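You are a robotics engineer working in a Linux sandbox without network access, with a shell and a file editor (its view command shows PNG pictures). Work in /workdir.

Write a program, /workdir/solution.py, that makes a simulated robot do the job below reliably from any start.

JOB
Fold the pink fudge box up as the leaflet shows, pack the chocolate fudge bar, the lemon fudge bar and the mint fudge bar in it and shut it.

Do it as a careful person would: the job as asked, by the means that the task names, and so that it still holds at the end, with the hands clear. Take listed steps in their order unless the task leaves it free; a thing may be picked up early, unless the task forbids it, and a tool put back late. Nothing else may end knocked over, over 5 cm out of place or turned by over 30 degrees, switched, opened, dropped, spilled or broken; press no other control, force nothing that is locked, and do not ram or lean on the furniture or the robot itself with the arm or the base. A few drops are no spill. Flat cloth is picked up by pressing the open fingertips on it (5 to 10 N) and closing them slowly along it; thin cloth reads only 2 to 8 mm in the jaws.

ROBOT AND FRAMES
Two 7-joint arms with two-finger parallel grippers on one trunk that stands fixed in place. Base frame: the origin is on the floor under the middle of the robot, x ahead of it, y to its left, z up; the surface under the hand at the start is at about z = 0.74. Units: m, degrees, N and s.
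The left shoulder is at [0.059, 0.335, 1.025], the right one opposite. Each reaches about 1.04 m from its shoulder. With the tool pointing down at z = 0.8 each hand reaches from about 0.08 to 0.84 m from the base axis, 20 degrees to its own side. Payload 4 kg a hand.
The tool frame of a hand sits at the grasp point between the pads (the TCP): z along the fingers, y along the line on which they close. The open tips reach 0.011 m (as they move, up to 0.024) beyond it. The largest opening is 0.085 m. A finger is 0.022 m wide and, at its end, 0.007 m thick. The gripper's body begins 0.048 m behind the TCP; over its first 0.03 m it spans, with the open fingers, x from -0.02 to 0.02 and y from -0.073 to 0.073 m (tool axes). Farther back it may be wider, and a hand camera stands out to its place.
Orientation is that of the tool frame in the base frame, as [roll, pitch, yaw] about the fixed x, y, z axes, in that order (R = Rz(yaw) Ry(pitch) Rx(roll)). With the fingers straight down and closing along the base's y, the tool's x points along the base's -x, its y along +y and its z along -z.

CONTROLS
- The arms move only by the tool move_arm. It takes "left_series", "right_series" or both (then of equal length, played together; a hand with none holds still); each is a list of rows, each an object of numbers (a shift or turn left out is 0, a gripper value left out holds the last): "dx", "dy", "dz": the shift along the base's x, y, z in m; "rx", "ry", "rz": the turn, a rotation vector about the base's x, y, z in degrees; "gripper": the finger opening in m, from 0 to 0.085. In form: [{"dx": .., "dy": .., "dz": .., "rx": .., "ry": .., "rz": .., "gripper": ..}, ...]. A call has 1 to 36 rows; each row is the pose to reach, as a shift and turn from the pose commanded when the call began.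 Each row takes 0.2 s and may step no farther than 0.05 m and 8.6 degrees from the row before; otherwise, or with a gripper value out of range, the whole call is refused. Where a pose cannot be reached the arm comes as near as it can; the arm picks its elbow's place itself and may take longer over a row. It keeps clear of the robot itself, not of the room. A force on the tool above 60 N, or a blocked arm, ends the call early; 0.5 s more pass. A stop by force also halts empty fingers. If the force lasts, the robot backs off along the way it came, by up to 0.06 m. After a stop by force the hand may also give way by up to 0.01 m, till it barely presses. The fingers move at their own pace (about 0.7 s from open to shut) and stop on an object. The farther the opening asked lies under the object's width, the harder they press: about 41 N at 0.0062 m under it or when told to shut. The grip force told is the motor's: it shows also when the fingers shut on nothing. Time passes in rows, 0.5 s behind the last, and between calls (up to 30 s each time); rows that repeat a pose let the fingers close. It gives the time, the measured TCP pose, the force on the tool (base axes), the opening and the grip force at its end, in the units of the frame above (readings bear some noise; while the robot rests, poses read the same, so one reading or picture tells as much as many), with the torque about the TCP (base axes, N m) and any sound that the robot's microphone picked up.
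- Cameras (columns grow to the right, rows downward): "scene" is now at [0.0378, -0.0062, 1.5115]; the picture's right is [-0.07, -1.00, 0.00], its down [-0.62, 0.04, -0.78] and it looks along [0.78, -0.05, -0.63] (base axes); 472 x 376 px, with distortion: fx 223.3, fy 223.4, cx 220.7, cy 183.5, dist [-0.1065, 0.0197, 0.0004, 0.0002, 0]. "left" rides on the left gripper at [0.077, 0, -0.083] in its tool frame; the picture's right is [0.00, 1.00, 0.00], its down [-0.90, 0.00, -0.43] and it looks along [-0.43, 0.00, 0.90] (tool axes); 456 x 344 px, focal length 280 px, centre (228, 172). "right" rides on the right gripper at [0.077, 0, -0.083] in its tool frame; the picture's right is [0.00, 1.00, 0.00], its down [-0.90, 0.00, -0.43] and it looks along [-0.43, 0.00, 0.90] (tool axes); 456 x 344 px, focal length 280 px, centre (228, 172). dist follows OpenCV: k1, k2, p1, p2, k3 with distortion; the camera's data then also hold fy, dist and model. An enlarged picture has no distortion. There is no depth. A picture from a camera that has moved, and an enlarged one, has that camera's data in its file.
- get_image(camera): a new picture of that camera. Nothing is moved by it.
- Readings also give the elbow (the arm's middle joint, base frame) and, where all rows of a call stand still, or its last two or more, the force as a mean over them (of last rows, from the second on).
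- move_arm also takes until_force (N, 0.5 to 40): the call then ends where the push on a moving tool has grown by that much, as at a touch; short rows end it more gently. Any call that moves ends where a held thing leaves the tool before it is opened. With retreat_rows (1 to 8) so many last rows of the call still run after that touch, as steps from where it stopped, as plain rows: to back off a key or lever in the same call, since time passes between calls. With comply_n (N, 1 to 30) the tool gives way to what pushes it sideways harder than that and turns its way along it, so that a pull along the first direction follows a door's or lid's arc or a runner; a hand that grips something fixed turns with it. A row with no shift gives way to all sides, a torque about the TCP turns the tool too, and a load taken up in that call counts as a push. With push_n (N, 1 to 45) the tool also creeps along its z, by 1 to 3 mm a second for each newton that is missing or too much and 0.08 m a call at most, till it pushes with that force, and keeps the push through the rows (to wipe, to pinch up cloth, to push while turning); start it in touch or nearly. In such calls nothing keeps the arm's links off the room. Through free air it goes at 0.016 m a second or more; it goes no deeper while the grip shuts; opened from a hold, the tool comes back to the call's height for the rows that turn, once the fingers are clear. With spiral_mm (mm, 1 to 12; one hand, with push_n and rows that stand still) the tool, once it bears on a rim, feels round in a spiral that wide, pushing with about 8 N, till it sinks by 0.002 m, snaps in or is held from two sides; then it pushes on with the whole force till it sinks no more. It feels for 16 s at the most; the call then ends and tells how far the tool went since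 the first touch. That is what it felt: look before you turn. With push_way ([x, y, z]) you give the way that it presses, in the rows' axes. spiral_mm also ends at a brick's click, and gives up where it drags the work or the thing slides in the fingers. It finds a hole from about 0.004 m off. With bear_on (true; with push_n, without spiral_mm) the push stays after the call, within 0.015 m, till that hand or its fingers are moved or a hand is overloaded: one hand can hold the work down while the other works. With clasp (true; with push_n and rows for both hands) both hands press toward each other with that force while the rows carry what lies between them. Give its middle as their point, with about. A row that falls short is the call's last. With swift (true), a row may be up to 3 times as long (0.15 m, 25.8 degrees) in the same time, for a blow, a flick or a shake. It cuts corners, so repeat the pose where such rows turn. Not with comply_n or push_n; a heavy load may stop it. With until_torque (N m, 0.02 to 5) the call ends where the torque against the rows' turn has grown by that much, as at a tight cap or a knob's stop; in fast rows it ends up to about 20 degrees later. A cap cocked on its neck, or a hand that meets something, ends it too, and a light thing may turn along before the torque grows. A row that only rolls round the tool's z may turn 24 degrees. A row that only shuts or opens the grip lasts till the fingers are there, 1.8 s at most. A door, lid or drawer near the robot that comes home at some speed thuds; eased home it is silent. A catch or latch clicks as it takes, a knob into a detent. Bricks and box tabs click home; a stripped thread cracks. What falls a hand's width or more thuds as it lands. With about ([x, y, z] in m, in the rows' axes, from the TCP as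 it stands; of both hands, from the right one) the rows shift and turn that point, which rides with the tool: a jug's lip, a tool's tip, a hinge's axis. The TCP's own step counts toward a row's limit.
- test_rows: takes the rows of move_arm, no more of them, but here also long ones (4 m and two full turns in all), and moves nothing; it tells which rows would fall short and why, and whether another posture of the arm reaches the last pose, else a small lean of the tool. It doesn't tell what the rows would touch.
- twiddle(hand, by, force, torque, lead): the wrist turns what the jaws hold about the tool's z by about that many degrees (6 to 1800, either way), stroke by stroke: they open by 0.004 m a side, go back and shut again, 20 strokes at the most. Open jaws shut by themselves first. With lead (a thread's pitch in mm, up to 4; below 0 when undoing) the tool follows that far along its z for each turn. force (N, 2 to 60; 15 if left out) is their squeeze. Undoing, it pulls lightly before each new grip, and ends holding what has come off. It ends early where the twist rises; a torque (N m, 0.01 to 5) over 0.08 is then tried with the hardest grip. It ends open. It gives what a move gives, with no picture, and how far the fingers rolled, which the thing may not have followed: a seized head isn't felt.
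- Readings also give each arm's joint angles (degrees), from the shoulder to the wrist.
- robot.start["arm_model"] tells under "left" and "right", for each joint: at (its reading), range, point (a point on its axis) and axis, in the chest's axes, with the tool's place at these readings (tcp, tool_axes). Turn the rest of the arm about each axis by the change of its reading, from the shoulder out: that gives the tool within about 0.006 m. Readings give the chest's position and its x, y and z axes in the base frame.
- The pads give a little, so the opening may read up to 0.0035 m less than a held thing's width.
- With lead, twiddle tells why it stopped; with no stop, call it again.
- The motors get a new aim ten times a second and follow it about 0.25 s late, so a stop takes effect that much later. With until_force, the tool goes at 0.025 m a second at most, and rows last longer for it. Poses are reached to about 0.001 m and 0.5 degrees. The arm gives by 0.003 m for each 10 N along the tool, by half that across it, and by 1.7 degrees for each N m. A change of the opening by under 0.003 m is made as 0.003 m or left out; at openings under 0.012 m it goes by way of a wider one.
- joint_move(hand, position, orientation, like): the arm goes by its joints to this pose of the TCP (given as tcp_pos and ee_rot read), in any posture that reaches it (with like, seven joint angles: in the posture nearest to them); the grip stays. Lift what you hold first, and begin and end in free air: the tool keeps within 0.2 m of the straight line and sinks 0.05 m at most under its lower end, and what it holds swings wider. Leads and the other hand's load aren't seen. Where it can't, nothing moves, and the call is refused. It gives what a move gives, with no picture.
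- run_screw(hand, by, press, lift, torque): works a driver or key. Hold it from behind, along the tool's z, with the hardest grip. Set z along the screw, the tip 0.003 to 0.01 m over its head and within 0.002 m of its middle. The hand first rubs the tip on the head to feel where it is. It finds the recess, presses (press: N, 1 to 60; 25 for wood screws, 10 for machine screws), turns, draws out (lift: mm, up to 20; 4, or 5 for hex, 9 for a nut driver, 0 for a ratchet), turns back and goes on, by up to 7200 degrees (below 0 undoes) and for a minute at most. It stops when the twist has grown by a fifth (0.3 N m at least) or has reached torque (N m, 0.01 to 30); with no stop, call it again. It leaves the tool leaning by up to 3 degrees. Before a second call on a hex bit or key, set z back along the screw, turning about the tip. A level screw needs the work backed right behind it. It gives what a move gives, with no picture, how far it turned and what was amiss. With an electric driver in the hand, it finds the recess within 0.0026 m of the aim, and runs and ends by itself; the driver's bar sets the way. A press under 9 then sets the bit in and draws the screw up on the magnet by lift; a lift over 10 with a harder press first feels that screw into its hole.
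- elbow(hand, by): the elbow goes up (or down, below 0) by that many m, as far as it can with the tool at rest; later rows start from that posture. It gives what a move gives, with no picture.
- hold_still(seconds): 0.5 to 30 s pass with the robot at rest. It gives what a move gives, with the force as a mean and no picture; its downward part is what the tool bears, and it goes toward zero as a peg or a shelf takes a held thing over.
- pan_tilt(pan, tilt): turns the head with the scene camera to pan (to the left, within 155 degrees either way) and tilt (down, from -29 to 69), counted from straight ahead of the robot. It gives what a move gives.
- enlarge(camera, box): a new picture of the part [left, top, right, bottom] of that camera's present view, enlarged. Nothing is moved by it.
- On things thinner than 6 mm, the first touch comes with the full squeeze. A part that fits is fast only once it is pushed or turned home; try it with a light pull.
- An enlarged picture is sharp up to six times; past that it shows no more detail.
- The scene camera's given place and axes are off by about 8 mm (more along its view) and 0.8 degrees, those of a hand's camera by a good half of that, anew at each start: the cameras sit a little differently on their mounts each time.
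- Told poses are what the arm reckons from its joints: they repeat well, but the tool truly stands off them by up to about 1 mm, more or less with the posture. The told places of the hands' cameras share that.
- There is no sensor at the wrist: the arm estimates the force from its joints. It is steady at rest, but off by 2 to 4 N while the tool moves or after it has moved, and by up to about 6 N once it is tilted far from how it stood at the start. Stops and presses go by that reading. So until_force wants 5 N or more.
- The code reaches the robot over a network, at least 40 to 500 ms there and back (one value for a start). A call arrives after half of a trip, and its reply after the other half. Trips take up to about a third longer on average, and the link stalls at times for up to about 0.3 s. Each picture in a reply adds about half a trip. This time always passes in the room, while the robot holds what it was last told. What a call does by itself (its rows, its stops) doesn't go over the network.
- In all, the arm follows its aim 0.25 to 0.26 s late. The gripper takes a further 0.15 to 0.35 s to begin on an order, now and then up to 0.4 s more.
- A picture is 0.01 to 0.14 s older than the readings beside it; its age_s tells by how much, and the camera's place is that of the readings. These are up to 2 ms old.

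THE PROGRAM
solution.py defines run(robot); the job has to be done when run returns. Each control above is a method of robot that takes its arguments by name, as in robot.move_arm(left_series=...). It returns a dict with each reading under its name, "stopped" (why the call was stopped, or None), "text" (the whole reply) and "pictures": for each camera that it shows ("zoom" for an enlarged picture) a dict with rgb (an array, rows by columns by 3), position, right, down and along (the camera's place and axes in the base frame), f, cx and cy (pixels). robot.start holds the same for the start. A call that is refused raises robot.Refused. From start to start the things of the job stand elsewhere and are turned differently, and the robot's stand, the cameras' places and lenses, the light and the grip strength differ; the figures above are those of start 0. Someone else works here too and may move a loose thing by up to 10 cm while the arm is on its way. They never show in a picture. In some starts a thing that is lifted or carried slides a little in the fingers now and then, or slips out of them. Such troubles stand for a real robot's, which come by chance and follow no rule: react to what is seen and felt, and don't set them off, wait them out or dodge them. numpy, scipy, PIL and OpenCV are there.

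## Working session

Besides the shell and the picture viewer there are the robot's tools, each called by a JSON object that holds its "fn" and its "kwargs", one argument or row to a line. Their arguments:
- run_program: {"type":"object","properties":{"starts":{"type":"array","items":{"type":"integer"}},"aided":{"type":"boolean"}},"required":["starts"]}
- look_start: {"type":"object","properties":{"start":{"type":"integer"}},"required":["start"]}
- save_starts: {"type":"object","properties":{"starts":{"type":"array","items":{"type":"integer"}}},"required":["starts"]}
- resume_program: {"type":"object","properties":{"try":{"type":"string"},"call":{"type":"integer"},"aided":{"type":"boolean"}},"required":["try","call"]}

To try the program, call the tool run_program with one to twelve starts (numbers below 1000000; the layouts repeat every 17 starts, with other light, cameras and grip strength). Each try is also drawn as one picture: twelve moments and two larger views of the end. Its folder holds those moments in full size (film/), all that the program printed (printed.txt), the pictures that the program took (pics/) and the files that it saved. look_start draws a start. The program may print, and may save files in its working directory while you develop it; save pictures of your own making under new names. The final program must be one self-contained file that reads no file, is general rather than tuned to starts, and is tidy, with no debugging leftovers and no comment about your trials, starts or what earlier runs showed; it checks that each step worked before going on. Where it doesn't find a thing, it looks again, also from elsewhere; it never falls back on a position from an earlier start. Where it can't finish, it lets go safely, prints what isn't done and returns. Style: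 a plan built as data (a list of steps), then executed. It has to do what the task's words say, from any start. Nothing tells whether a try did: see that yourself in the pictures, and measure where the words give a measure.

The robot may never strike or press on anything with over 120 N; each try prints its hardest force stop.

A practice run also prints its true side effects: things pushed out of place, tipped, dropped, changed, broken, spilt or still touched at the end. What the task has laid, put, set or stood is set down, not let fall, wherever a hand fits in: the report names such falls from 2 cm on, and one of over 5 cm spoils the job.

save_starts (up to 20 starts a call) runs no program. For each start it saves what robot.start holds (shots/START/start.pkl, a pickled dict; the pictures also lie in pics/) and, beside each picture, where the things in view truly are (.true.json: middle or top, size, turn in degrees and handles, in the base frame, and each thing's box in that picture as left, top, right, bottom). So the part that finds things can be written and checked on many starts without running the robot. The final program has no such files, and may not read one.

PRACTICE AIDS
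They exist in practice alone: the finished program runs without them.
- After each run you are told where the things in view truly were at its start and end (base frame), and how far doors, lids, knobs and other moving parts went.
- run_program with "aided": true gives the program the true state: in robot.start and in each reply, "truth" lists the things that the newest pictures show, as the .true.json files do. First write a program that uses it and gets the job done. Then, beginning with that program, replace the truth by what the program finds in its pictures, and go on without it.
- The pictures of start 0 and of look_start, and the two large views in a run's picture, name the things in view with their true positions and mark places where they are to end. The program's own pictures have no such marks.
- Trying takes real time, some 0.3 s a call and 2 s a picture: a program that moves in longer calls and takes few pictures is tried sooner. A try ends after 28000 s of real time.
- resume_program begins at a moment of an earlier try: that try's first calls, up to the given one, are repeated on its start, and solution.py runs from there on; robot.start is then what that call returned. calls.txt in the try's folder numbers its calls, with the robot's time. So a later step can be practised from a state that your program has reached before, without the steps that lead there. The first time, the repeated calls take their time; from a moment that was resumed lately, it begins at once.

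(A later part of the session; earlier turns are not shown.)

```bash
cd /workdir && cat src/a_base.py src/b_hands.py src/c_card.py
```

```text
"""Fold the pink fudge box as its leaflet shows, pack the three fudge bars in it and shut it.

Box frame: the origin lies on the table under the middle of the box's floor, x points to the side
wall that is nearer to the robot, y from the front wall to the lid, z up. The "front" hand is the
one on the front wall's side of the box, the "back" hand the one on the lid's side.
Lengths are in m, angles in degrees, forces in N.
"""
import re
from collections import namedtuple

import cv2
import numpy as np
from scipy.optimize import least_squares, minimize
from scipy.spatial.transform import Rotation

X, Y, Z = np.eye(3)


class Trouble(Exception):
    """A step could not be carried out as planned."""


def sin(angle):
    return np.sin(np.radians(angle))


def cos(angle):
    return np.cos(np.radians(angle))


def vec(*parts):
    return np.array(parts, float)


def unit(v):
    return np.asarray(v, float) / np.linalg.norm(v)


def turn(axis, angle):
    return Rotation.from_rotvec(np.radians(angle) * np.asarray(axis, float)).as_matrix()


def wrap(angle, period=360):
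    return (angle + period / 2) % period - period / 2


def span(first, last, step):
    """Evenly spaced values from first to last, at most step apart."""
    return np.linspace(first, last, int(np.ceil(abs(last - first) / step)) + 1)


# ------------------------------------------------------------------ moving the hands

Pose = namedtuple("Pose", "at axes grip")
SIDE = {"left": 1, "right": -1}
DOWN = np.diag([1.0, -1.0, -1.0])   # fingers down, hand camera ahead
HALF_FINGER = 0.011
WRIST = 0.31                        # from the TCP back to the wrist's bend
REACH = 0.72                        # from the shoulder to the wrist's bend
CLEAR = 0.91                        # a TCP height above all that stands on the table


def fingertips(grip):
    """How far the fingertips reach beyond the TCP at this opening."""
    return 0.011 + 0.922 * (np.sqrt(0.05715 ** 2 - (grip / 2 - 0.0049) ** 2) - 0.04304)


def tool_axes(along, camera):
    z = unit(along)
    x = unit(camera - z * (z @ camera))
    return np.c_[x, np.cross(z, x), z]


def lean_and_roll(axes):
    """An orientation as a lean from straight down (rotation vector) and a roll from DOWN."""
    pivot = np.cross(-Z, axes[:, 2])
    lean = pivot / max(np.linalg.norm(pivot), 1e-9) * np.degrees(np.arccos(np.clip(-axes[2, 2], -1, 1)))
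    upright = turn(lean, -1) @ axes
    return lean, np.degrees(np.arctan2(upright[1, 0], upright[0, 0]))


def shifted(pose, by):
    return pose._replace(at=pose.at + by)


def spin(start, end):
    return Rotation.from_matrix(end.axes @ start.axes.T).as_rotvec(degrees=True)


def blend(start, end, part):
    return Pose(start.at + (end.at - start.at) * part, turn(spin(start, end), part) @ start.axes, end.grip)


def finger_spheres(pose):
    """Spheres (centre, radius) round both fingers and their links."""
    at, axes, grip = pose
    finger = [(grip / 2 + 0.003, 0.012, 0.015), (grip / 2 + 0.005, -0.005, 0.017), (grip / 2 + 0.01, -0.022, 0.02),
              (grip / 4 + 0.035, -0.038, 0.024)]
    return [(at + axes @ vec(0, side * y, z), radius) for y, z, radius in finger for side in (1, -1)]


def body_spheres(pose):
    """Spheres round the gripper's body and its camera."""
    places = (0, 0.035, -0.07), (0, -0.035, -0.07), (0.04, 0, -0.095), (0.075, 0, -0.095)
    return [(pose.at + pose.axes @ place, 0.04) for place in places]


class Hands:
    """Moves the two hands along lists of poses and keeps the latest readings."""

    def __init__(self, robot):
        self.robot, self.reading = robot, robot.start
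        self.heard = ""
        self.aim = {h: self.pose(h) for h in SIDE}
        self.bearing = set()
        self.shoulder = {h: self.joints(h)[1] for h in SIDE}

    def call(self, control, **args):
        reply = getattr(self.robot, control)(**args)
        if "left_tcp_pos" in reply:
            self.reading = reply
        self.heard += " ".join(re.findall(r"heard:.*", reply["text"]))
        return reply

    def wait(self, seconds):
        self.call("hold_still", seconds=seconds)

    def pose(self, hand):
        axes = Rotation.from_euler("xyz", self.reading[hand + "_ee_rot"], degrees=True).as_matrix()
        return Pose(vec(*self.reading[hand + "_tcp_pos"]), axes, self.reading[hand + "_grip_width"])

    def tip(self, hand):
        pose = self.pose(hand)
        return pose.at + pose.axes[:, 2] * fingertips(pose.grip)

    def holds(self, hand):
        return self.reading[hand + "_grip_force"] > 3 and self.reading[hand + "_grip_width"] > 0.001

    def joints(self, hand):
        """A point on each of the arm's joint axes, as the arm now stands."""
        model = self.robot.start["arm_model"][hand]
        axes, origin = np.array(self.reading["chest axes"]).T, vec(*self.reading["chest position"])
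        points = []
        for point, axis, then, now in zip(model["point"], model["axis"], model["at"],
                                          self.reading[hand + "_joint angles"]):
            points.append(origin + axes @ point)
            axes = axes @ turn(unit(axis), now - then)
            origin = points[-1] - axes @ point
        return points

    def spheres(self, camera):
        """Spheres (centre, radius) round the parts of both arms that may block this camera's view."""
        spheres = []
        for hand in SIDE:
            pose, joints = self.pose(hand), self.joints(hand)
            spheres += finger_spheres(pose)
            if hand != camera:
                line = [pose.at - back * pose.axes[:, 2] for back in (0.11, WRIST)] + [joints[3], joints[1]]
                spheres += body_spheres(pose)
                spheres += [(a + (b - a) * part, 0.06) for a, b in zip(line, line[1:]) for part in span(0, 1, 0.125)]
        return spheres

    def stretch(self, hand, pose):
        """The distance from shoulder to wrist that a pose takes."""
        return np.linalg.norm(pose.at - WRIST * pose.axes[:, 2] - self.shoulder[hand])

    def settle(self, hand):
        """Count further moves from where the hand truly is."""
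        self.aim[hand] = self.pose(hand)._replace(grip=self.aim[hand].grip)

    def move(self, hand, path, step=0.04, **options):
        return self.move_together([{hand: pose} for pose in path], step, **options)

    def move_together(self, goals, step=0.04, **options):
        """Go through the goals ({hand: pose}) in rows of at most step; tells whether a touch ended the move."""
        rows, moving = self.fill_in(goals, step), list(goals[0])
        while rows:
            batch = rows[:36]
            series = {hand + "_series": [self.row(hand, row[hand]) for row in batch] for hand in moving}
            reply = self.call("move_arm", **series, **options)
            self.aim.update(batch[-1])
            stopped = reply["stopped"] or ""
            short = re.search("out of reach|short by", reply["text"]) and max(map(self.lag, moving)) > 0.01
            if stopped or short or "push_n" in options:
                for hand in moving:
                    self.settle(hand)
            if "held thing" in stopped:
                done = int(re.search(r"row (\d+)", stopped).group(1))
                rows = self.fill_in(rows[min(done, len(rows) - 1):], step)
            elif stopped and "until_force" in options:
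                return True
            elif stopped or short:
                raise Trouble(stopped or "a pose was out of reach")
            else:
                rows = rows[36:]
        return False

    def fill_in(self, goals, step):
        rows, last = [], self.aim
        for goal in goals:
            count = max(max(np.linalg.norm(pose.at - last[hand].at) / step, np.linalg.norm(spin(last[hand], pose)) / 8)
                        for hand, pose in goal.items())
            count = max(int(np.ceil(count - 1e-6)), 1)
            rows += [{hand: blend(last[hand], pose, k / count) for hand, pose in goal.items()} for k in range(1, count + 1)]
            last = goal
        return rows

    def lag(self, hand):
        return np.linalg.norm(self.pose(hand).at - self.aim[hand].at)

    def row(self, hand, pose):
        aim = self.aim[hand]
        values = [*(pose.at - aim.at), *spin(aim, pose), np.clip(pose.grip, 0, 0.085)]
        return dict(zip(("dx", "dy", "dz", "rx", "ry", "rz", "gripper"), map(float, values)))

    def travel(self, hand, pose):
        """Go straight to a pose in free air, rolling the way that keeps the last joint in its range."""
        start = self.aim[hand]
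        (lean0, roll0), (lean1, roll1) = lean_and_roll(start.axes), lean_and_roll(pose.axes)
        if abs(roll0) > 150:
            joint = self.reading[hand + "_joint angles"][6]
            roll0 = wrap(roll0 - 180) - 180 * SIDE[hand] * np.sign(joint)
        count = int(np.ceil(max(np.linalg.norm(pose.at - start.at) / 0.04,
                                (np.linalg.norm(lean1 - lean0) + abs(roll1 - roll0)) / 8, 1)))
        path = [Pose(start.at + (pose.at - start.at) * k,
                     turn(lean0 + (lean1 - lean0) * k, 1) @ turn(Z, roll0 + (roll1 - roll0) * k) @ DOWN, pose.grip)
                for k in np.arange(1, count + 1) / count]
        self.move(hand, path + [pose] * 2)
        self.settle(hand)

    def in_reach(self, hand, pose):
        """The pose, drawn in toward the shoulder if it is out of reach."""
        inward = unit((self.shoulder[hand] - pose.at) * [1, 1, 0])
        return shifted(pose, 1.2 * max(self.stretch(hand, pose) - REACH, 0) * inward)

    def above(self, hand, pose):
        return self.in_reach(hand, shifted(pose, max(CLEAR - pose.at[2], 0) * Z))

    def come_down_to(self, hand, pose):
        if np.linalg.norm((pose.at - self.aim[hand].at)[:2]) > 0.03 or np.linalg.norm(spin(self.aim[hand], pose)) > 20:
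            self.rise(hand)
            self.travel(hand, self.above(hand, pose))
        self.move(hand, [pose] * 2)

    def rise(self, hand):
        aim = self.aim[hand]
        if hand in self.bearing:
            self.bearing.remove(hand)
            self.move(hand, [shifted(aim, 0.03 * Z)], step=0.006)
            self.move(hand, [shifted(aim, 0.08 * Z)] * 3)
            self.settle(hand)
        if self.aim[hand].at[2] < CLEAR - 0.005:
            self.move(hand, [self.above(hand, self.aim[hand])])

    def bear(self, hand, force):
        """Press straight down and keep pressing while the other hand works."""
        self.bearing.add(hand)
        self.move(hand, [self.aim[hand]] * 8, push_n=force, push_way=[0, 0, -1], bear_on=True)

    def park(self, hand):
        """Take the hand out to its own side, clear of the work and of the view."""
        home = Pose(vec(0.40, SIDE[hand] * 0.52, 1.02), DOWN, self.aim[hand].grip)
        if np.linalg.norm(self.aim[hand].at - home.at) > 0.01:
            self.rise(hand)
            self.travel(hand, home)


# ------------------------------------------------------------------ the card

PLACE = ("x", "y", "yaw")
TABLE = 0.74
CARD = 0.003
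SIDE_X, EAR_Y, WING_X = 0.0816, 0.0833, 0.077          # the creases of the flat blank
FRONT_Y, TOP_Y, INNER_Y = -0.0866, -0.1377, -0.1444
BACK_Y, LID_Y, FLAP_Y = 0.0866, 0.1375, 0.3004
WALL, FLAP = 0.0508, 0.042                             # from a crease to the free edge


def across(*stations):
    """The outline through (half width, y) stations on both sides of the middle."""
    return [(x, y) for x, y in stations] + [(-x, y) for x, y in reversed(stations)]


class Panel:
    """A convex piece of the blank, hinged on its parent along the crease through `crease`."""

    def __init__(self, parent, crease, outward, outline):
        self.parent, self.crease, self.axis = parent, vec(*crease, 0), np.cross(vec(*outward, 0), Z)
        corners = np.array([(x, y, 0) for x, y in outline])
        if np.cross(corners[1] - corners[0], corners[2] - corners[1])[2] < 0:
            corners = corners[::-1]
        self.corners, self.runs = corners, np.roll(corners, -1, 0) - corners
        self.normals = np.array([unit(np.cross(run, Z)) for run in self.runs])

    def covers(self, points, margin=0.0):
        return (points @ self.normals.T - (self.corners * self.normals).sum(1) < margin).all(-1)


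def make_panels():
    panels = {
        "floor": Panel(None, (0, 0), (0, 1), across((SIDE_X, FRONT_Y), (SIDE_X, BACK_Y))),
        "front wall": Panel("floor", (0, FRONT_Y), (0, -1), across((0.083, TOP_Y), (0.083, FRONT_Y))),
        "wall top": Panel("front wall", (0, TOP_Y), (0, -1), across((0.078, INNER_Y), (0.078, TOP_Y))),
        "inner wall": Panel("wall top", (0, INNER_Y), (0, -1), across((0.0755, -0.1927), (0.078, INNER_Y))),
        "back wall": Panel("floor", (0, BACK_Y), (0, 1), across((0.083, BACK_Y), (0.083, LID_Y))),
        "lid": Panel("back wall", (0, LID_Y), (0, 1), across((WING_X, LID_Y), (WING_X, FLAP_Y))),
        "flap": Panel("lid", (0, FLAP_Y), (0, 1), across((0.071, FLAP_Y), (0.060, 0.342)))}
    side = [(SIDE_X, -EAR_Y), (0.132, -EAR_Y), (0.132, EAR_Y), (SIDE_X, EAR_Y)]
    ear = [(0.0838, EAR_Y), (0.130, EAR_Y), (0.130, 0.1228), (0.1196, 0.1418), (0.0838, 0.1418)]
    wing = [(WING_X, 0.144), (0.088, 0.1467), (0.100, 0.1575), (0.111, 0.173), (0.119, 0.190), (0.119, 0.277),
            (WING_X, 0.2925)]
    tab = [(0.028, -0.195), (0.060, -0.195), (0.061, -0.1927), (0.027, -0.1927)]
    for where, sx in (("near", 1), ("far", -1)):
        panels[where + " side"] = Panel("floor", (sx * SIDE_X, 0), (sx, 0), [(sx * x, y) for x, y in side])
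        panels[where + " wing"] = Panel("lid", (sx * WING_X, 0), (sx, 0), [(sx * x, y) for x, y in wing])
        panels[where + " tab"] = Panel("inner wall", (0, -0.1927), (0, -1), [(sx * x, y) for x, y in tab])
        for end, sy in (("front", -1), ("back", 1)):
            panels[f"{where} {end} ear"] = Panel(where + " side", (0, sy * EAR_Y), (0, sy),
                                                 [(sx * x, sy * y) for x, y in ear])
    return panels


def make_rim(panels):
    """Points along all outlines: their panel, place, outward normal and whether the card is cut there."""
    rim = []
    for index, panel in enumerate(panels.values()):
        for corner, run, normal in zip(panel.corners, panel.runs, panel.normals):
            count = int(np.linalg.norm(run) / 0.005)
            for k in range(1, count):
                point = corner + run * k / count
                cut = not any(other.covers(point + 0.0003 * normal) for other in panels.values())
                rim.append((index, point, normal, cut))
    return [np.array(column) for column in zip(*rim)]


PANELS = make_panels()
RIM_PANEL, RIM_POINT, RIM_NORMAL, RIM_CUT = make_rim(PANELS)


class Box:
    """Where the box lies (x, y, yaw), how far each panel is folded up, and whether the tray is tipped up
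    because the back wall is held flat."""

    def __init__(self, values, mirror):
        self.values, self.mirror = {**dict.fromkeys(PANELS, 0.0), "tipped": False, **values}, mirror
        self.origin = vec(values["x"], values["y"], TABLE)
        self.axes = turn(Z, values["yaw"]) @ np.diag([mirror, 1, 1])

    def __getitem__(self, name):
        return self.values[name]

    def but(self, changes):
        return Box({**self.values, **changes}, self.mirror)

    def world(self, point):
        return self.origin + np.asarray(point) @ self.axes.T

    def local(self, point):
        return (point - self.origin) @ self.axes

    def toward(self, other, part):
        return self.but({name: self[name] + part * (other[name] - self[name]) for name in PLACE})

    def distance(self, other):
        """How far the front or the flap would have to go to reach the other's place."""
        ends = np.array([INNER_Y * Y, FLAP_Y * Y])
        return np.linalg.norm(self.world(ends) - other.world(ends), axis=1).max()

    def frames(self):
        """For each panel the axes and the origin that take the flat blank's middle plane to the world."""
        tray = self.axes @ turn(X, -self["back wall"] * self["tipped"])
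        frames = {None: (tray, self.world(CARD / 2 * Z) + (self.axes - tray) @ (BACK_Y * Y))}
        for name, panel in PANELS.items():
            axes, origin = frames[panel.parent]
            folded = axes @ turn(panel.axis, self[name])
            frames[name] = folded, origin + (axes - folded) @ panel.crease
        return [np.array(column) for column in zip(*(frames[name] for name in PANELS))]

    def edges(self):
        """Points along the edges of all panels."""
        axes, origins = self.frames()
        return origins[RIM_PANEL] + np.einsum("nij,nj->ni", axes[RIM_PANEL], RIM_POINT)

    def faces(self, eye):
        """As frames, but for the face of each panel that is seen from the eye."""
        axes, origins = self.frames()
        facing = np.sign(((eye - origins) * axes[:, :, 2]).sum(1))
        return axes, origins + CARD / 2 * facing[:, None] * axes[:, :, 2]

    def outlines(self, eye):
        return [origin + panel.corners @ axes.T for panel, axes, origin in zip(PANELS.values(), *self.faces(eye))]

    def first_hit(self, eye, points):
        """How far along the rays from the eye to the points (1 at the points) the card is first met."""
        nearest = np.full(len(points), np.inf)
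        for panel, axes, origin in zip(PANELS.values(), *self.faces(eye)):
            start, rays = (eye - origin) @ axes, (points - eye) @ axes
            part = -start[2] / np.where(np.abs(rays[:, 2]) < 1e-9, 1e-9, rays[:, 2])
            met = panel.covers(start + part[:, None] * rays, 0.0005) & (part > 0)
            nearest = np.where(met, np.minimum(nearest, part), nearest)
        return nearest
```

```bash
cd /workdir && sed -n 1,420p src/f_job.py
```

```text
# ------------------------------------------------------------------ the work

FRONT, BACK = -1, 1                 # the ends of the box, and the hands that work there
HOVER = 0.08

# What the hands need round the box: areas (x from, x to, y from, y to) that have to be free,
# and poses (ends whose hand may take it, fingertip, lean) that have to be in reach.
Room = namedtuple("Room", "areas poses")
TRAY_ROOM = Room([(-0.17, 0.14, -0.15, 0.15), (-0.08, 0.08, -0.23, 0.345), (-0.12, 0.12, 0.15, 0.3)],
                 [((FRONT, BACK), (-0.151, 0, HOVER), 0), ((FRONT,), (-0.128, -0.125, HOVER), -12),
                  ((BACK,), (-0.128, 0.125, HOVER), 12), ((FRONT,), (0, -0.06, HOVER), 15)])
LID_ROOM = Room([(-0.09, 0.09, -0.16, 0.19), (-0.155, 0.155, 0.19, 0.31), (-0.06, 0.06, 0.31, 0.4)],
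                [((BACK,), (-0.138, 0.25, HOVER), 0), ((BACK,), (0.082, 0.025, 0.11), -10),
                 ((BACK,), (0.079, 0.133, 0.144), -30), ((BACK,), (0, -0.026, 0.12), 35),
                 ((FRONT,), (0, 0.21, 0.12), -35)])


def ray(angle):
    """In the box's (y, z) plane: the direction at this angle from +y."""
    return vec(0, cos(angle), sin(angle))


def tool_pose(box, tip, lean, camera, grip):
    """The fingertips at this place of the box frame, the tool leaning toward +y, its camera to the given side."""
    axes = tool_axes(box.axes @ -ray(90 - lean), box.axes @ camera)
    return Pose(box.world(tip) - axes[:, 2] * fingertips(grip), axes, grip)


def gripping(pose, grip):
    return pose._replace(grip=grip)


class Bench:
    """The robot at the table: what it knows of the box, and how it looks, holds and lets go."""

    def __init__(self, robot):
        self.hands = Hands(robot)
        self.errors = {camera: np.zeros(6) for camera in ("scene", *SIDE)}
        self.box = self.edge = self.overview = self.holding = None

    def hand(self, end):
        return "left" if self.box.axes[1, 1] * end > 0 else "right"

    def pose(self, tip, lean, camera=-X, grip=0.0):
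        return tool_pose(self.box, tip, lean, camera, grip)

    def view(self, camera):
        picture = self.hands.call("get_image", camera=camera)["pictures"][camera]
        return View(picture, self.errors[camera], self.hands.spheres(camera))

    def close_up(self, points, margin=8):
        """The scene camera's view, enlarged round these points."""
        pixels, size = self.overview.project(np.asarray(points)), vec(*self.overview.rgb.shape[1::-1])
        half = size * min(((np.ptp(pixels, axis=0) / 2 + margin) / size).max(), 0.5)
        middle = np.clip((pixels.min(0) + pixels.max(0)) / 2, half, size - half)
        part = [int(side) for side in np.r_[middle - half, middle + half]]
        picture = self.hands.call("enlarge", camera="scene", box=part)["pictures"]["zoom"]
        return View(picture, self.errors["scene"], self.hands.spheres("scene"))

    def table_view(self):
        return self.close_up([vec(x, y, TABLE) for x in (0.5, 0.9) for y in (-0.45, 0.45)])

    def box_view(self):
        return self.close_up(np.vstack(self.box.outlines(self.overview.eye)))

    def turn_head(self, pan):
        self.hands.call("pan_tilt", pan=pan, tilt=55)
        self.overview = self.view("scene")

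    def look(self, *folds):
        """Measure where the box now lies, and how far the named panels are folded."""
        for again in (False, True):
            if again:
                wide = self.table_view()
                self.box = wide.fit(wide.search(self.box, self.box["yaw"] + np.arange(-45, 46, 5)))
            view = self.box_view()
            boxes = [view.fit(box) for box in (self.box, view.search(self.box, self.box["yaw"] + np.arange(-15, 16, 5)))]
            box = max(boxes, key=view.score)
            for name in folds:
                box = view.scan(box, name)
            box = view.fit(box, PLACE + folds, (5, 3, 3))
            if view.trusts(box):
                self.box = box
                return view
        raise Trouble("the box is not seen as expected")

    def expect(self, name, usual, least):
        """Look whether a panel now stands as it should."""
        self.box = self.box.but({name: usual})
        self.look(name)
        if self.box[name] < least:
            raise Trouble(f"the {name} stands at {self.box[name]:.0f} degrees only")

    def hover(self, poses):
        """Bring hands to the poses that poses() gives for the box, following the box if it is moved meanwhile."""
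        for _ in range(3):
            before = self.box
            for hand, pose in poses().items():
                self.hands.come_down_to(hand, pose)
            self.look()
            if self.box.distance(before) < 0.01:
                return
        raise Trouble("the box does not lie still")

    def hold(self, end, y, lean):
        """Keep the box pressed to the table at (0, y) with the closed fingers of this end's hand."""
        if self.holding == (end, y, lean):
            return
        self.clear_away()
        hand = self.hand(end)

        def pose(height):
            return self.pose((0, y, height), end * lean, end * Y)

        self.hover(lambda: {hand: pose(0.1)})
        self.hands.move(hand, [pose(0.018), pose(0.008)], step=0.02)
        self.hands.bear(hand, 32)
        self.box = self.box.but({"tipped": y > LID_Y})
        self.look(*["back wall"] if self.box["tipped"] else [])
        if np.linalg.norm(self.box.local(self.hands.tip(hand)) - vec(0, y, CARD)) > 0.02:
            raise Trouble("the holding hand is not where it should be")
        self.holding = (end, y, lean)

    def clear_away(self):
        self.holding = None
        for hand in sorted(SIDE, key=lambda hand: hand in self.hands.bearing):
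            self.hands.park(hand)
        self.box = self.box and self.box.but({"tipped": False})

    def let_go(self):
        """Open whatever pinches the card, and take both hands out of the way."""
        for hand in set(SIDE) - self.hands.bearing:
            pose = self.hands.pose(hand)
            if self.hands.holds(hand):
                self.hands.settle(hand)
                self.hands.move(hand, [gripping(pose, pose.grip + 0.012)] * 2)
        self.clear_away()

    def survey(self):
        """Find the blank, measure it from close by with a hand camera, and set the scene camera right by it."""
        self.clear_away()
        for pan in (0, 25, -25):
            self.turn_head(pan)
            box = self.overview.search(Box({"x": 0.55, "y": 0, "yaw": 0}, 1), np.arange(0, 360, 5))
            self.box = self.overview.fit(Box(box.values, -np.sign(cos(box["yaw"]))))
            if self.overview.trusts(self.box):
                break
        else:
            raise Trouble("no flat pink blank is seen")
        self.look()
        before, over = self.box, self.box.world((0, 0.05, 0.24))
        hand, views = "left" if over[1] > 0 else "right", []
        over = vec(min(over[0], 0.53), SIDE[hand] * max(abs(over[1]), 0.02), over[2])
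        for roll in (-75, 0, 75):
            self.hands.travel(hand, Pose(over + 0.0008 * roll * Y, turn(Z, roll) @ DOWN, 0))
            views.append(self.view(hand))
        self.hands.park(hand)
        scene = self.look()
        if self.box.distance(before) > 0.003:
            raise Trouble("the blank was moved while it was measured")
        box, self.errors[hand] = calibrate(self.box, views, (0.005, 0.5), move_box=True)
        if not all(view.trusts(box) for view in views):
            raise Trouble("the hand camera's pictures of the blank do not agree")
        self.box, self.errors["scene"] = calibrate(box, [scene], (0.008, 0.8), move_box=False)
        self.overview.correct(self.errors["scene"])
        self.edge = Overhead(self.overview, 0.005).edge(self.box)

    def best_place(self, room):
        """The nearest place with this room round it, square to the table's edge and with the near panels over that."""
        top = Overhead(self.table_view(), 0.004)
        apart = cv2.distanceTransform(np.uint8(~top.clutter(self.box, self.edge)), cv2.DIST_L2, 5) * top.plan.pitch
        crowded = (ramp(apart, 0.03, 0) ** 2).astype(np.float32)
        needed = np.array([(x, y, 0) for x0, x1, y0, y1 in room.areas for x in span(x0, x1, 0.01) for y in span(y0, y1, 0.01)])

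        def cost(box):
            crowding = sum(weight * sample(crowded, top.plan.cell(self.box.toward(box, part).world(needed))).sum()
                           for part, weight in ((1, 1), (0.5, 0.2)))
            stretches = [min(self.hands.stretch(self.hand(end), tool_pose(box, tip, lean, -X, 0)) for end in ends)
                         for ends, tip, lean in room.poses]
            return crowding + 300 * np.maximum(np.array(stretches) - REACH + 0.02, 0).sum() + 10 * abs(box["y"] - self.box["y"])

        square = {"x": self.edge + 0.093, "yaw": 180 * round(self.box["yaw"] / 180)}
        return min((self.box.but({**square, "y": self.box["y"] + y}) for y in span(-0.25, 0.25, 0.01)), key=cost)

    def place(self, room):
        """Draw the box, with one hand on its floor and one on its lid, to where there is this room."""
        self.clear_away()
        self.look()
        goal = self.best_place(room)

        spots = {end: y * Y for end, y in ((FRONT, 0 if self.box["front wall"] else TOP_Y), (BACK, 0.28))}

        def poses(box, heights):
            return {self.hand(end): tool_pose(box, spot + height * Z, 0, end * Y, 0)
                    for (end, spot), height in zip(spots.items(), np.broadcast_to(heights, 2))}

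        def there():
            return self.box.distance(goal) < 0.015 and np.abs(self.box.local(goal.world([0 * Y, 0.25 * Y]))[:, 0]).max() < 0.006

        for _ in range(5):
            if there():
                return
            self.hover(lambda: poses(self.box, HOVER))
            ways = np.array([goal.world(spot) - self.box.world(spot) for spot in spots.values()])
            far = np.linalg.norm(ways, axis=1).max()
            pressed = (0.003 * ways[:, 0] - 0.007 * np.linalg.norm(ways, axis=1)) / far    # harder where it has to pull far
            path = [self.box.toward(goal, part) for part in span(0, 1 + 0.004 / far, 0.012 / far)]
            self.hands.move_together([poses(self.box, 0.015)] * 2)
            self.hands.move_together([poses(box, pressed) for box in path[:1] + path + path[-1:]], step=0.015)
            self.hands.move_together([poses(goal, 0.015), poses(goal, HOVER)], step=0.02)
            self.box = goal
            self.look()
        raise Trouble("the box does not follow the hands")


class Job(Bench):
    """The steps of folding, packing and shutting."""

    def sweep(self, hand, name, along, length, most, seconds, camera=-X):
        """Fold a panel over with the side of the fingers, which lifts it by pressing against its edge."""
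        outward = np.cross(Z, PANELS[name].axis)
        crease = PANELS[name].crease + along * np.abs(PANELS[name].axis)
        rim = self.box.world(crease + length * outward)
        bottom = -0.005 if rim[0] < self.edge - 0.015 else -0.001
        sag = 0.35 * unit(self.hands.shoulder[hand] - rim) @ self.box.axes @ outward   # the arm sinks as it pushes outward
        start = self.box[name] if self.box[name] > 12 else 0
        centre, press = 0.0, 0.011

        def pose(out, height):
            return self.pose(crease + (out + HALF_FINGER) * outward + height * Z, 0, camera, 0.02)

        def arc(angle):
            radius = length - np.interp(angle, (0, 12, 30, 70), (press, press + 0.003, press + 0.003, 0.009))
            low = np.interp(angle, (30, 70), (bottom + sag * press, -0.0015))
            return pose(centre + radius * cos(angle), low + radius * sin(angle))

        out, low = length * cos(start), bottom + (length - press) * sin(start)
        self.hands.come_down_to(hand, self.hands.in_reach(hand, pose(out + 0.008, HOVER)))
        self.hands.move(hand, [pose(out + 0.008, low + 0.02), pose(out + 0.008, low), pose(out + 0.008, low), pose(out, low)])
        for probe in range(0 if start else 4):
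            self.hands.move(hand, [arc(0)] * 2, step=0.004)
            given = (self.box.local(self.hands.tip(hand)) - crease) @ outward - HALF_FINGER - (centre + length - press)
            if given > press - 0.002:
                centre += given - press
                break
            if probe == 3:
                raise Trouble(f"the edge of the {name} is not felt")
            centre -= 1.5 * (press - given)
        self.hands.move(hand, [arc(angle) for angle in span(start, most, 6)])
        self.hands.wait(seconds)
        self.hands.move(hand, [arc(angle) for angle in span(most, 0.45 * most, 14)] + [pose(0.045, 0.04), pose(0.045, HOVER)])
        self.hands.park(hand)

    def fold_side(self, name):
        end = min((FRONT, BACK), key=lambda end: self.hands.stretch(self.hand(end), self.pose((-0.15, 0, 0), 0)))
        self.hold(-end, -0.02 * end, 35)
        self.sweep(self.hand(end), name, 0.02 * end, WALL, 150, 8)
        self.box = self.box.but({ear: -10 for ear, panel in PANELS.items() if panel.parent == name})
        self.expect(name, 86, 74)

    def fold_ear(self, name):
        """Turn an ear in, with the closed fingers going round its crease."""
        side, end = np.sign(PANELS[name].corners[0, :2])
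        self.hold(-end, -0.02 * end, 25)
        hand = self.hand(end)

        def pose(x, y, height):
            return self.pose((side * x, end * y, height), 12 * end)

        def peg(angle, height=0.018):
            off = CARD / 2 + HALF_FINGER * abs(cos(angle)) + 0.007 * sin(angle)
            return pose(SIDE_X - 0.042 * sin(angle) + off * cos(angle), EAR_Y + 0.042 * cos(angle) + off * sin(angle), height)

        self.hands.come_down_to(hand, pose(0.128, 0.125, HOVER))
        self.hands.move(hand, [pose(0.128, 0.125, 0.018)] + [peg(angle) for angle in span(0, 152, 9.5)])
        self.hands.wait(6)
        self.hands.move(hand, [peg(angle) for angle in span(152, 70, 14)] + [peg(70, HOVER)])
        self.hands.park(hand)
        self.expect(name, 90, 65)

    def swing(self, end, tip, lean, camera, crease, angles, seconds):
        """Pinch an upright panel at tip and swing it about the crease along x to the first angle and back to the second."""
        self.clear_away()
        hand, (most, last) = self.hand(end), angles

        def pose(angle, grip, up=0.0):
            place = vec(0, crease, CARD / 2) + turn(X, angle) @ (tip - vec(0, crease, CARD / 2))
            place[2] += up + 0.002 * min(abs(angle) / 10, 1)
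            return gripping(self.pose(place, lean - angle, turn(X, angle) @ camera), grip)

        self.hover(lambda: {hand: pose(0, 0.04, 0.07)})
        self.hands.move(hand, [pose(0, 0.04, 0.04)])
        if self.hands.move(hand, [pose(0, 0.04)], until_force=9):
            raise Trouble("the fingers met something on their way down")
        self.hands.move(hand, [pose(0, 0.04), pose(0, 0), pose(0, 0)])
        if not 0.001 < self.hands.pose(hand).grip < 0.008:
            raise Trouble("the fingers did not get the card")
        self.hands.move(hand, [pose(angle, 0) for angle in span(0, most, 5)])
        self.hands.wait(seconds)
        self.hands.move(hand, [pose(angle, 0) for angle in span(most, last, 5)] +
                        [pose(last, 0), pose(last, 0.04), pose(last, 0.04), pose(last, 0.04, 0.09)])
        self.hands.park(hand)

    def fold_end_wall(self, end):
        """Tip the tray over one end, so that the table folds that wall."""
        name, crease, usual = ("front wall", FRONT_Y, 39) if end == FRONT else ("back wall", BACK_Y, 27)
        self.swing(end, vec(SIDE_X + 0.001, 0.025 * end, 0.02), -10 * end, -end * Y, crease, (-75 * end, 0), 5)
        self.expect(name, usual, usual - 14)

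    def bend_wall_top(self, hand):
        """Pinch the inner wall and the narrow wall top together, and bend both over at the front wall's upper crease."""
        wall = self.box["front wall"]

        def pose(top, grip, back=0.0):
            lowered = wall - 0.2 * top
            tip = vec(0, FRONT_Y, CARD / 2) + 0.0511 * ray(180 - lowered) + (0.0025 + back) * ray(180 - lowered - top)
            return gripping(self.pose(tip, lowered + top - 90), grip)

        self.hands.come_down_to(hand, pose(0, 0.03, 0.075))
        self.hands.move(hand, [pose(0, 0.03)] * 3 + [pose(0, 0)] * 2, step=0.02)
        if not 0.001 < self.hands.pose(hand).grip < 0.008:
            raise Trouble("the fingers did not get the card")
        self.hands.move(hand, [pose(top, 0) for top in span(0, 90, 5)])
        self.hands.wait(4)
        self.hands.move(hand, [pose(top, 0) for top in span(90, 50, 5)] + [pose(50, 0.03)] * 2 + [pose(50, 0.03, 0.075)])

    def roll_inner_wall(self):
        """With one finger outside the front wall, roll the inner wall down with the other, then press its tabs home."""
        self.hold(BACK, 0.02, 35)
        hand = self.hand(FRONT)
        if self.box["wall top"] < 25:
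            self.bend_wall_top(hand)

        def jaws(height, inner, shift=(0, 0, 0)):
            """The outer fingertip on the front wall at this height, the inner one at this place from the crease."""
            outer = vec(0, -CARD / 2, height)
            slope = np.degrees(np.arctan2(*(inner - outer)[:0:-1]))
            return self.pose(vec(0, FRONT_Y, CARD / 2) + (outer + inner) / 2 + shift, -slope, -X, np.linalg.norm(inner - outer))

        def rolling(angle, shift=(0, 0, 0)):
            along = np.interp(angle, (70, 135, 145, 155), (0.031, 0.037, 0.041, 0.044))
            inner = 0.0511 * Z + 0.0067 * ray(90 - min(angle, 90)) + along * ray(90 - angle) + CARD / 2 * ray(180 - angle)
            return jaws(min(inner[2], 0.034), inner, shift)

        self.hands.come_down_to(hand, rolling(65, (0, -0.105, 0.005)))
        self.hands.move(hand, [rolling(65, (0, -0.045, 0.005))], step=0.008)
        self.hands.move(hand, [rolling(65, (0, -0.02, 0.005))] + [rolling(angle) for angle in span(65, 155, 2.5)], step=0.004)
        for height, grip in zip(span(0.015, 0.03, 0.00301), (0.024, 0.02, 0.016, 0.012, 0.008, 0)):
            pose = jaws(height, vec(0, max(grip, 0.0095) - CARD / 2, height))
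            self.hands.move(hand, [gripping(pose, self.hands.aim[hand].grip)] + [gripping(pose, grip)] * 2)
        doubled = self.hands.pose(hand).grip < 0.013
        self.hands.move(hand, [gripping(pose, 0.04)] * 3 + [shifted(gripping(pose, 0.04), 0.07 * Z)])
        self.hands.heard = ""
        if doubled:
            top = [self.pose((0, -0.082, height), 0) for height in (0.1, 0.06, 0.035)]
            self.hands.move(hand, [top[0], top[0], top[1]])
            self.hands.move(hand, [top[2]], step=0.002)
            self.hands.wait(8)
            self.hands.move(hand, [top[1], top[0]], step=0.012)
        self.hands.park(hand)
        self.box = self.box.but({"wall top": 90, "inner wall": 89, "near side": 90, "far side": 90} if doubled else
                                {"wall top": 56, "inner wall": 43})
        self.expect("front wall", 90 if doubled else 52, 80)

    def fold_wing(self, name):
        self.hold(FRONT, 0.21, 35)
        self.sweep(self.hand(BACK), name, 0.25, FLAP, 157, 5)
        self.expect(name, 93, 82)

    def fold_flap(self):
        """Fold the flap only part of the way, so that it will press against the front wall and keep the lid shut."""
        self.hold(FRONT, 0.21, 35)
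        self.sweep(self.hand(BACK), "flap", 0, FLAP, 105, 1, Y)
        self.expect("flap", 56, 40)

    def find_bar(self, flavour):
        for pan in (None, 25, -25):
            if pan is not None:
                self.turn_head(pan)
            view = self.table_view() if pan is None else self.overview
            bar = Overhead(view, 0.0025).find_bar(flavour, self.edge)
            if pan is not None:
                self.turn_head(0)
            if bar:
                return bar
        raise Trouble(f"the {flavour} fudge bar is not seen")

    def on_bar(self, at, yaw, across, along, grip, back=0.0):
        """The pose that holds a bar lying at this place, the tool leaning across and along the bar."""
        axes = turn(Z, yaw) @ turn(X, across) @ turn(Y, -along) @ DOWN
        return Pose(at + BAR[2] / 2 * Z + axes[:, 2] * (0.003 - back - fingertips(BAR[1])), axes, grip)

    def in_box(self, y, height, across, along, grip):
        """The pose that holds a bar lying across the box, its bottom this high above the floor."""
        yaw = np.degrees(np.arctan2(-self.box.axes[1, 0], -self.box.axes[0, 0]))
        return self.on_bar(self.box.world((0, y, CARD + height)), yaw, across * self.box.mirror, along, grip)

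    def choose_grasp(self, bar, y):
        """The most upright grasp (hand, yaw, across, along), clear of the card, that reaches the bar and its place."""
        def reaches(hand, yaw, across, along):
            poses = [shifted(self.on_bar(bar.at, yaw, across, along, 0), 0.035 * Z), self.in_box(y, 0.07, 0, along, 0)]
            return abs(yaw) < 125 and all(self.hands.stretch(hand, pose) < REACH for pose in poses)

        def cost(grasp):
            _, yaw, across, along = grasp
            poses = [self.on_bar(bar.at, yaw, across, along, 0.058, back) for back in (0, 0.045, 0.09)]
            gap = min(np.linalg.norm(card - centre, axis=1).min() - radius
                      for pose in poses for centre, radius in finger_spheres(pose) + body_spheres(pose))
            return 3 * abs(across) + along + 5000 * max(0.008 - gap, 0)

        card = self.box.edges()
        grasps = [(hand, wrap(bar.yaw + way), across, along) for hand in SIDE for way in (0, 180)
                  for across in range(-30, 31, 3) for along in range(0, 41, 5)]
        grasps = [grasp for grasp in grasps if reaches(*grasp)]
        if not grasps:
            raise Trouble("the bar is out of reach")
        return min(grasps, key=cost)
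```

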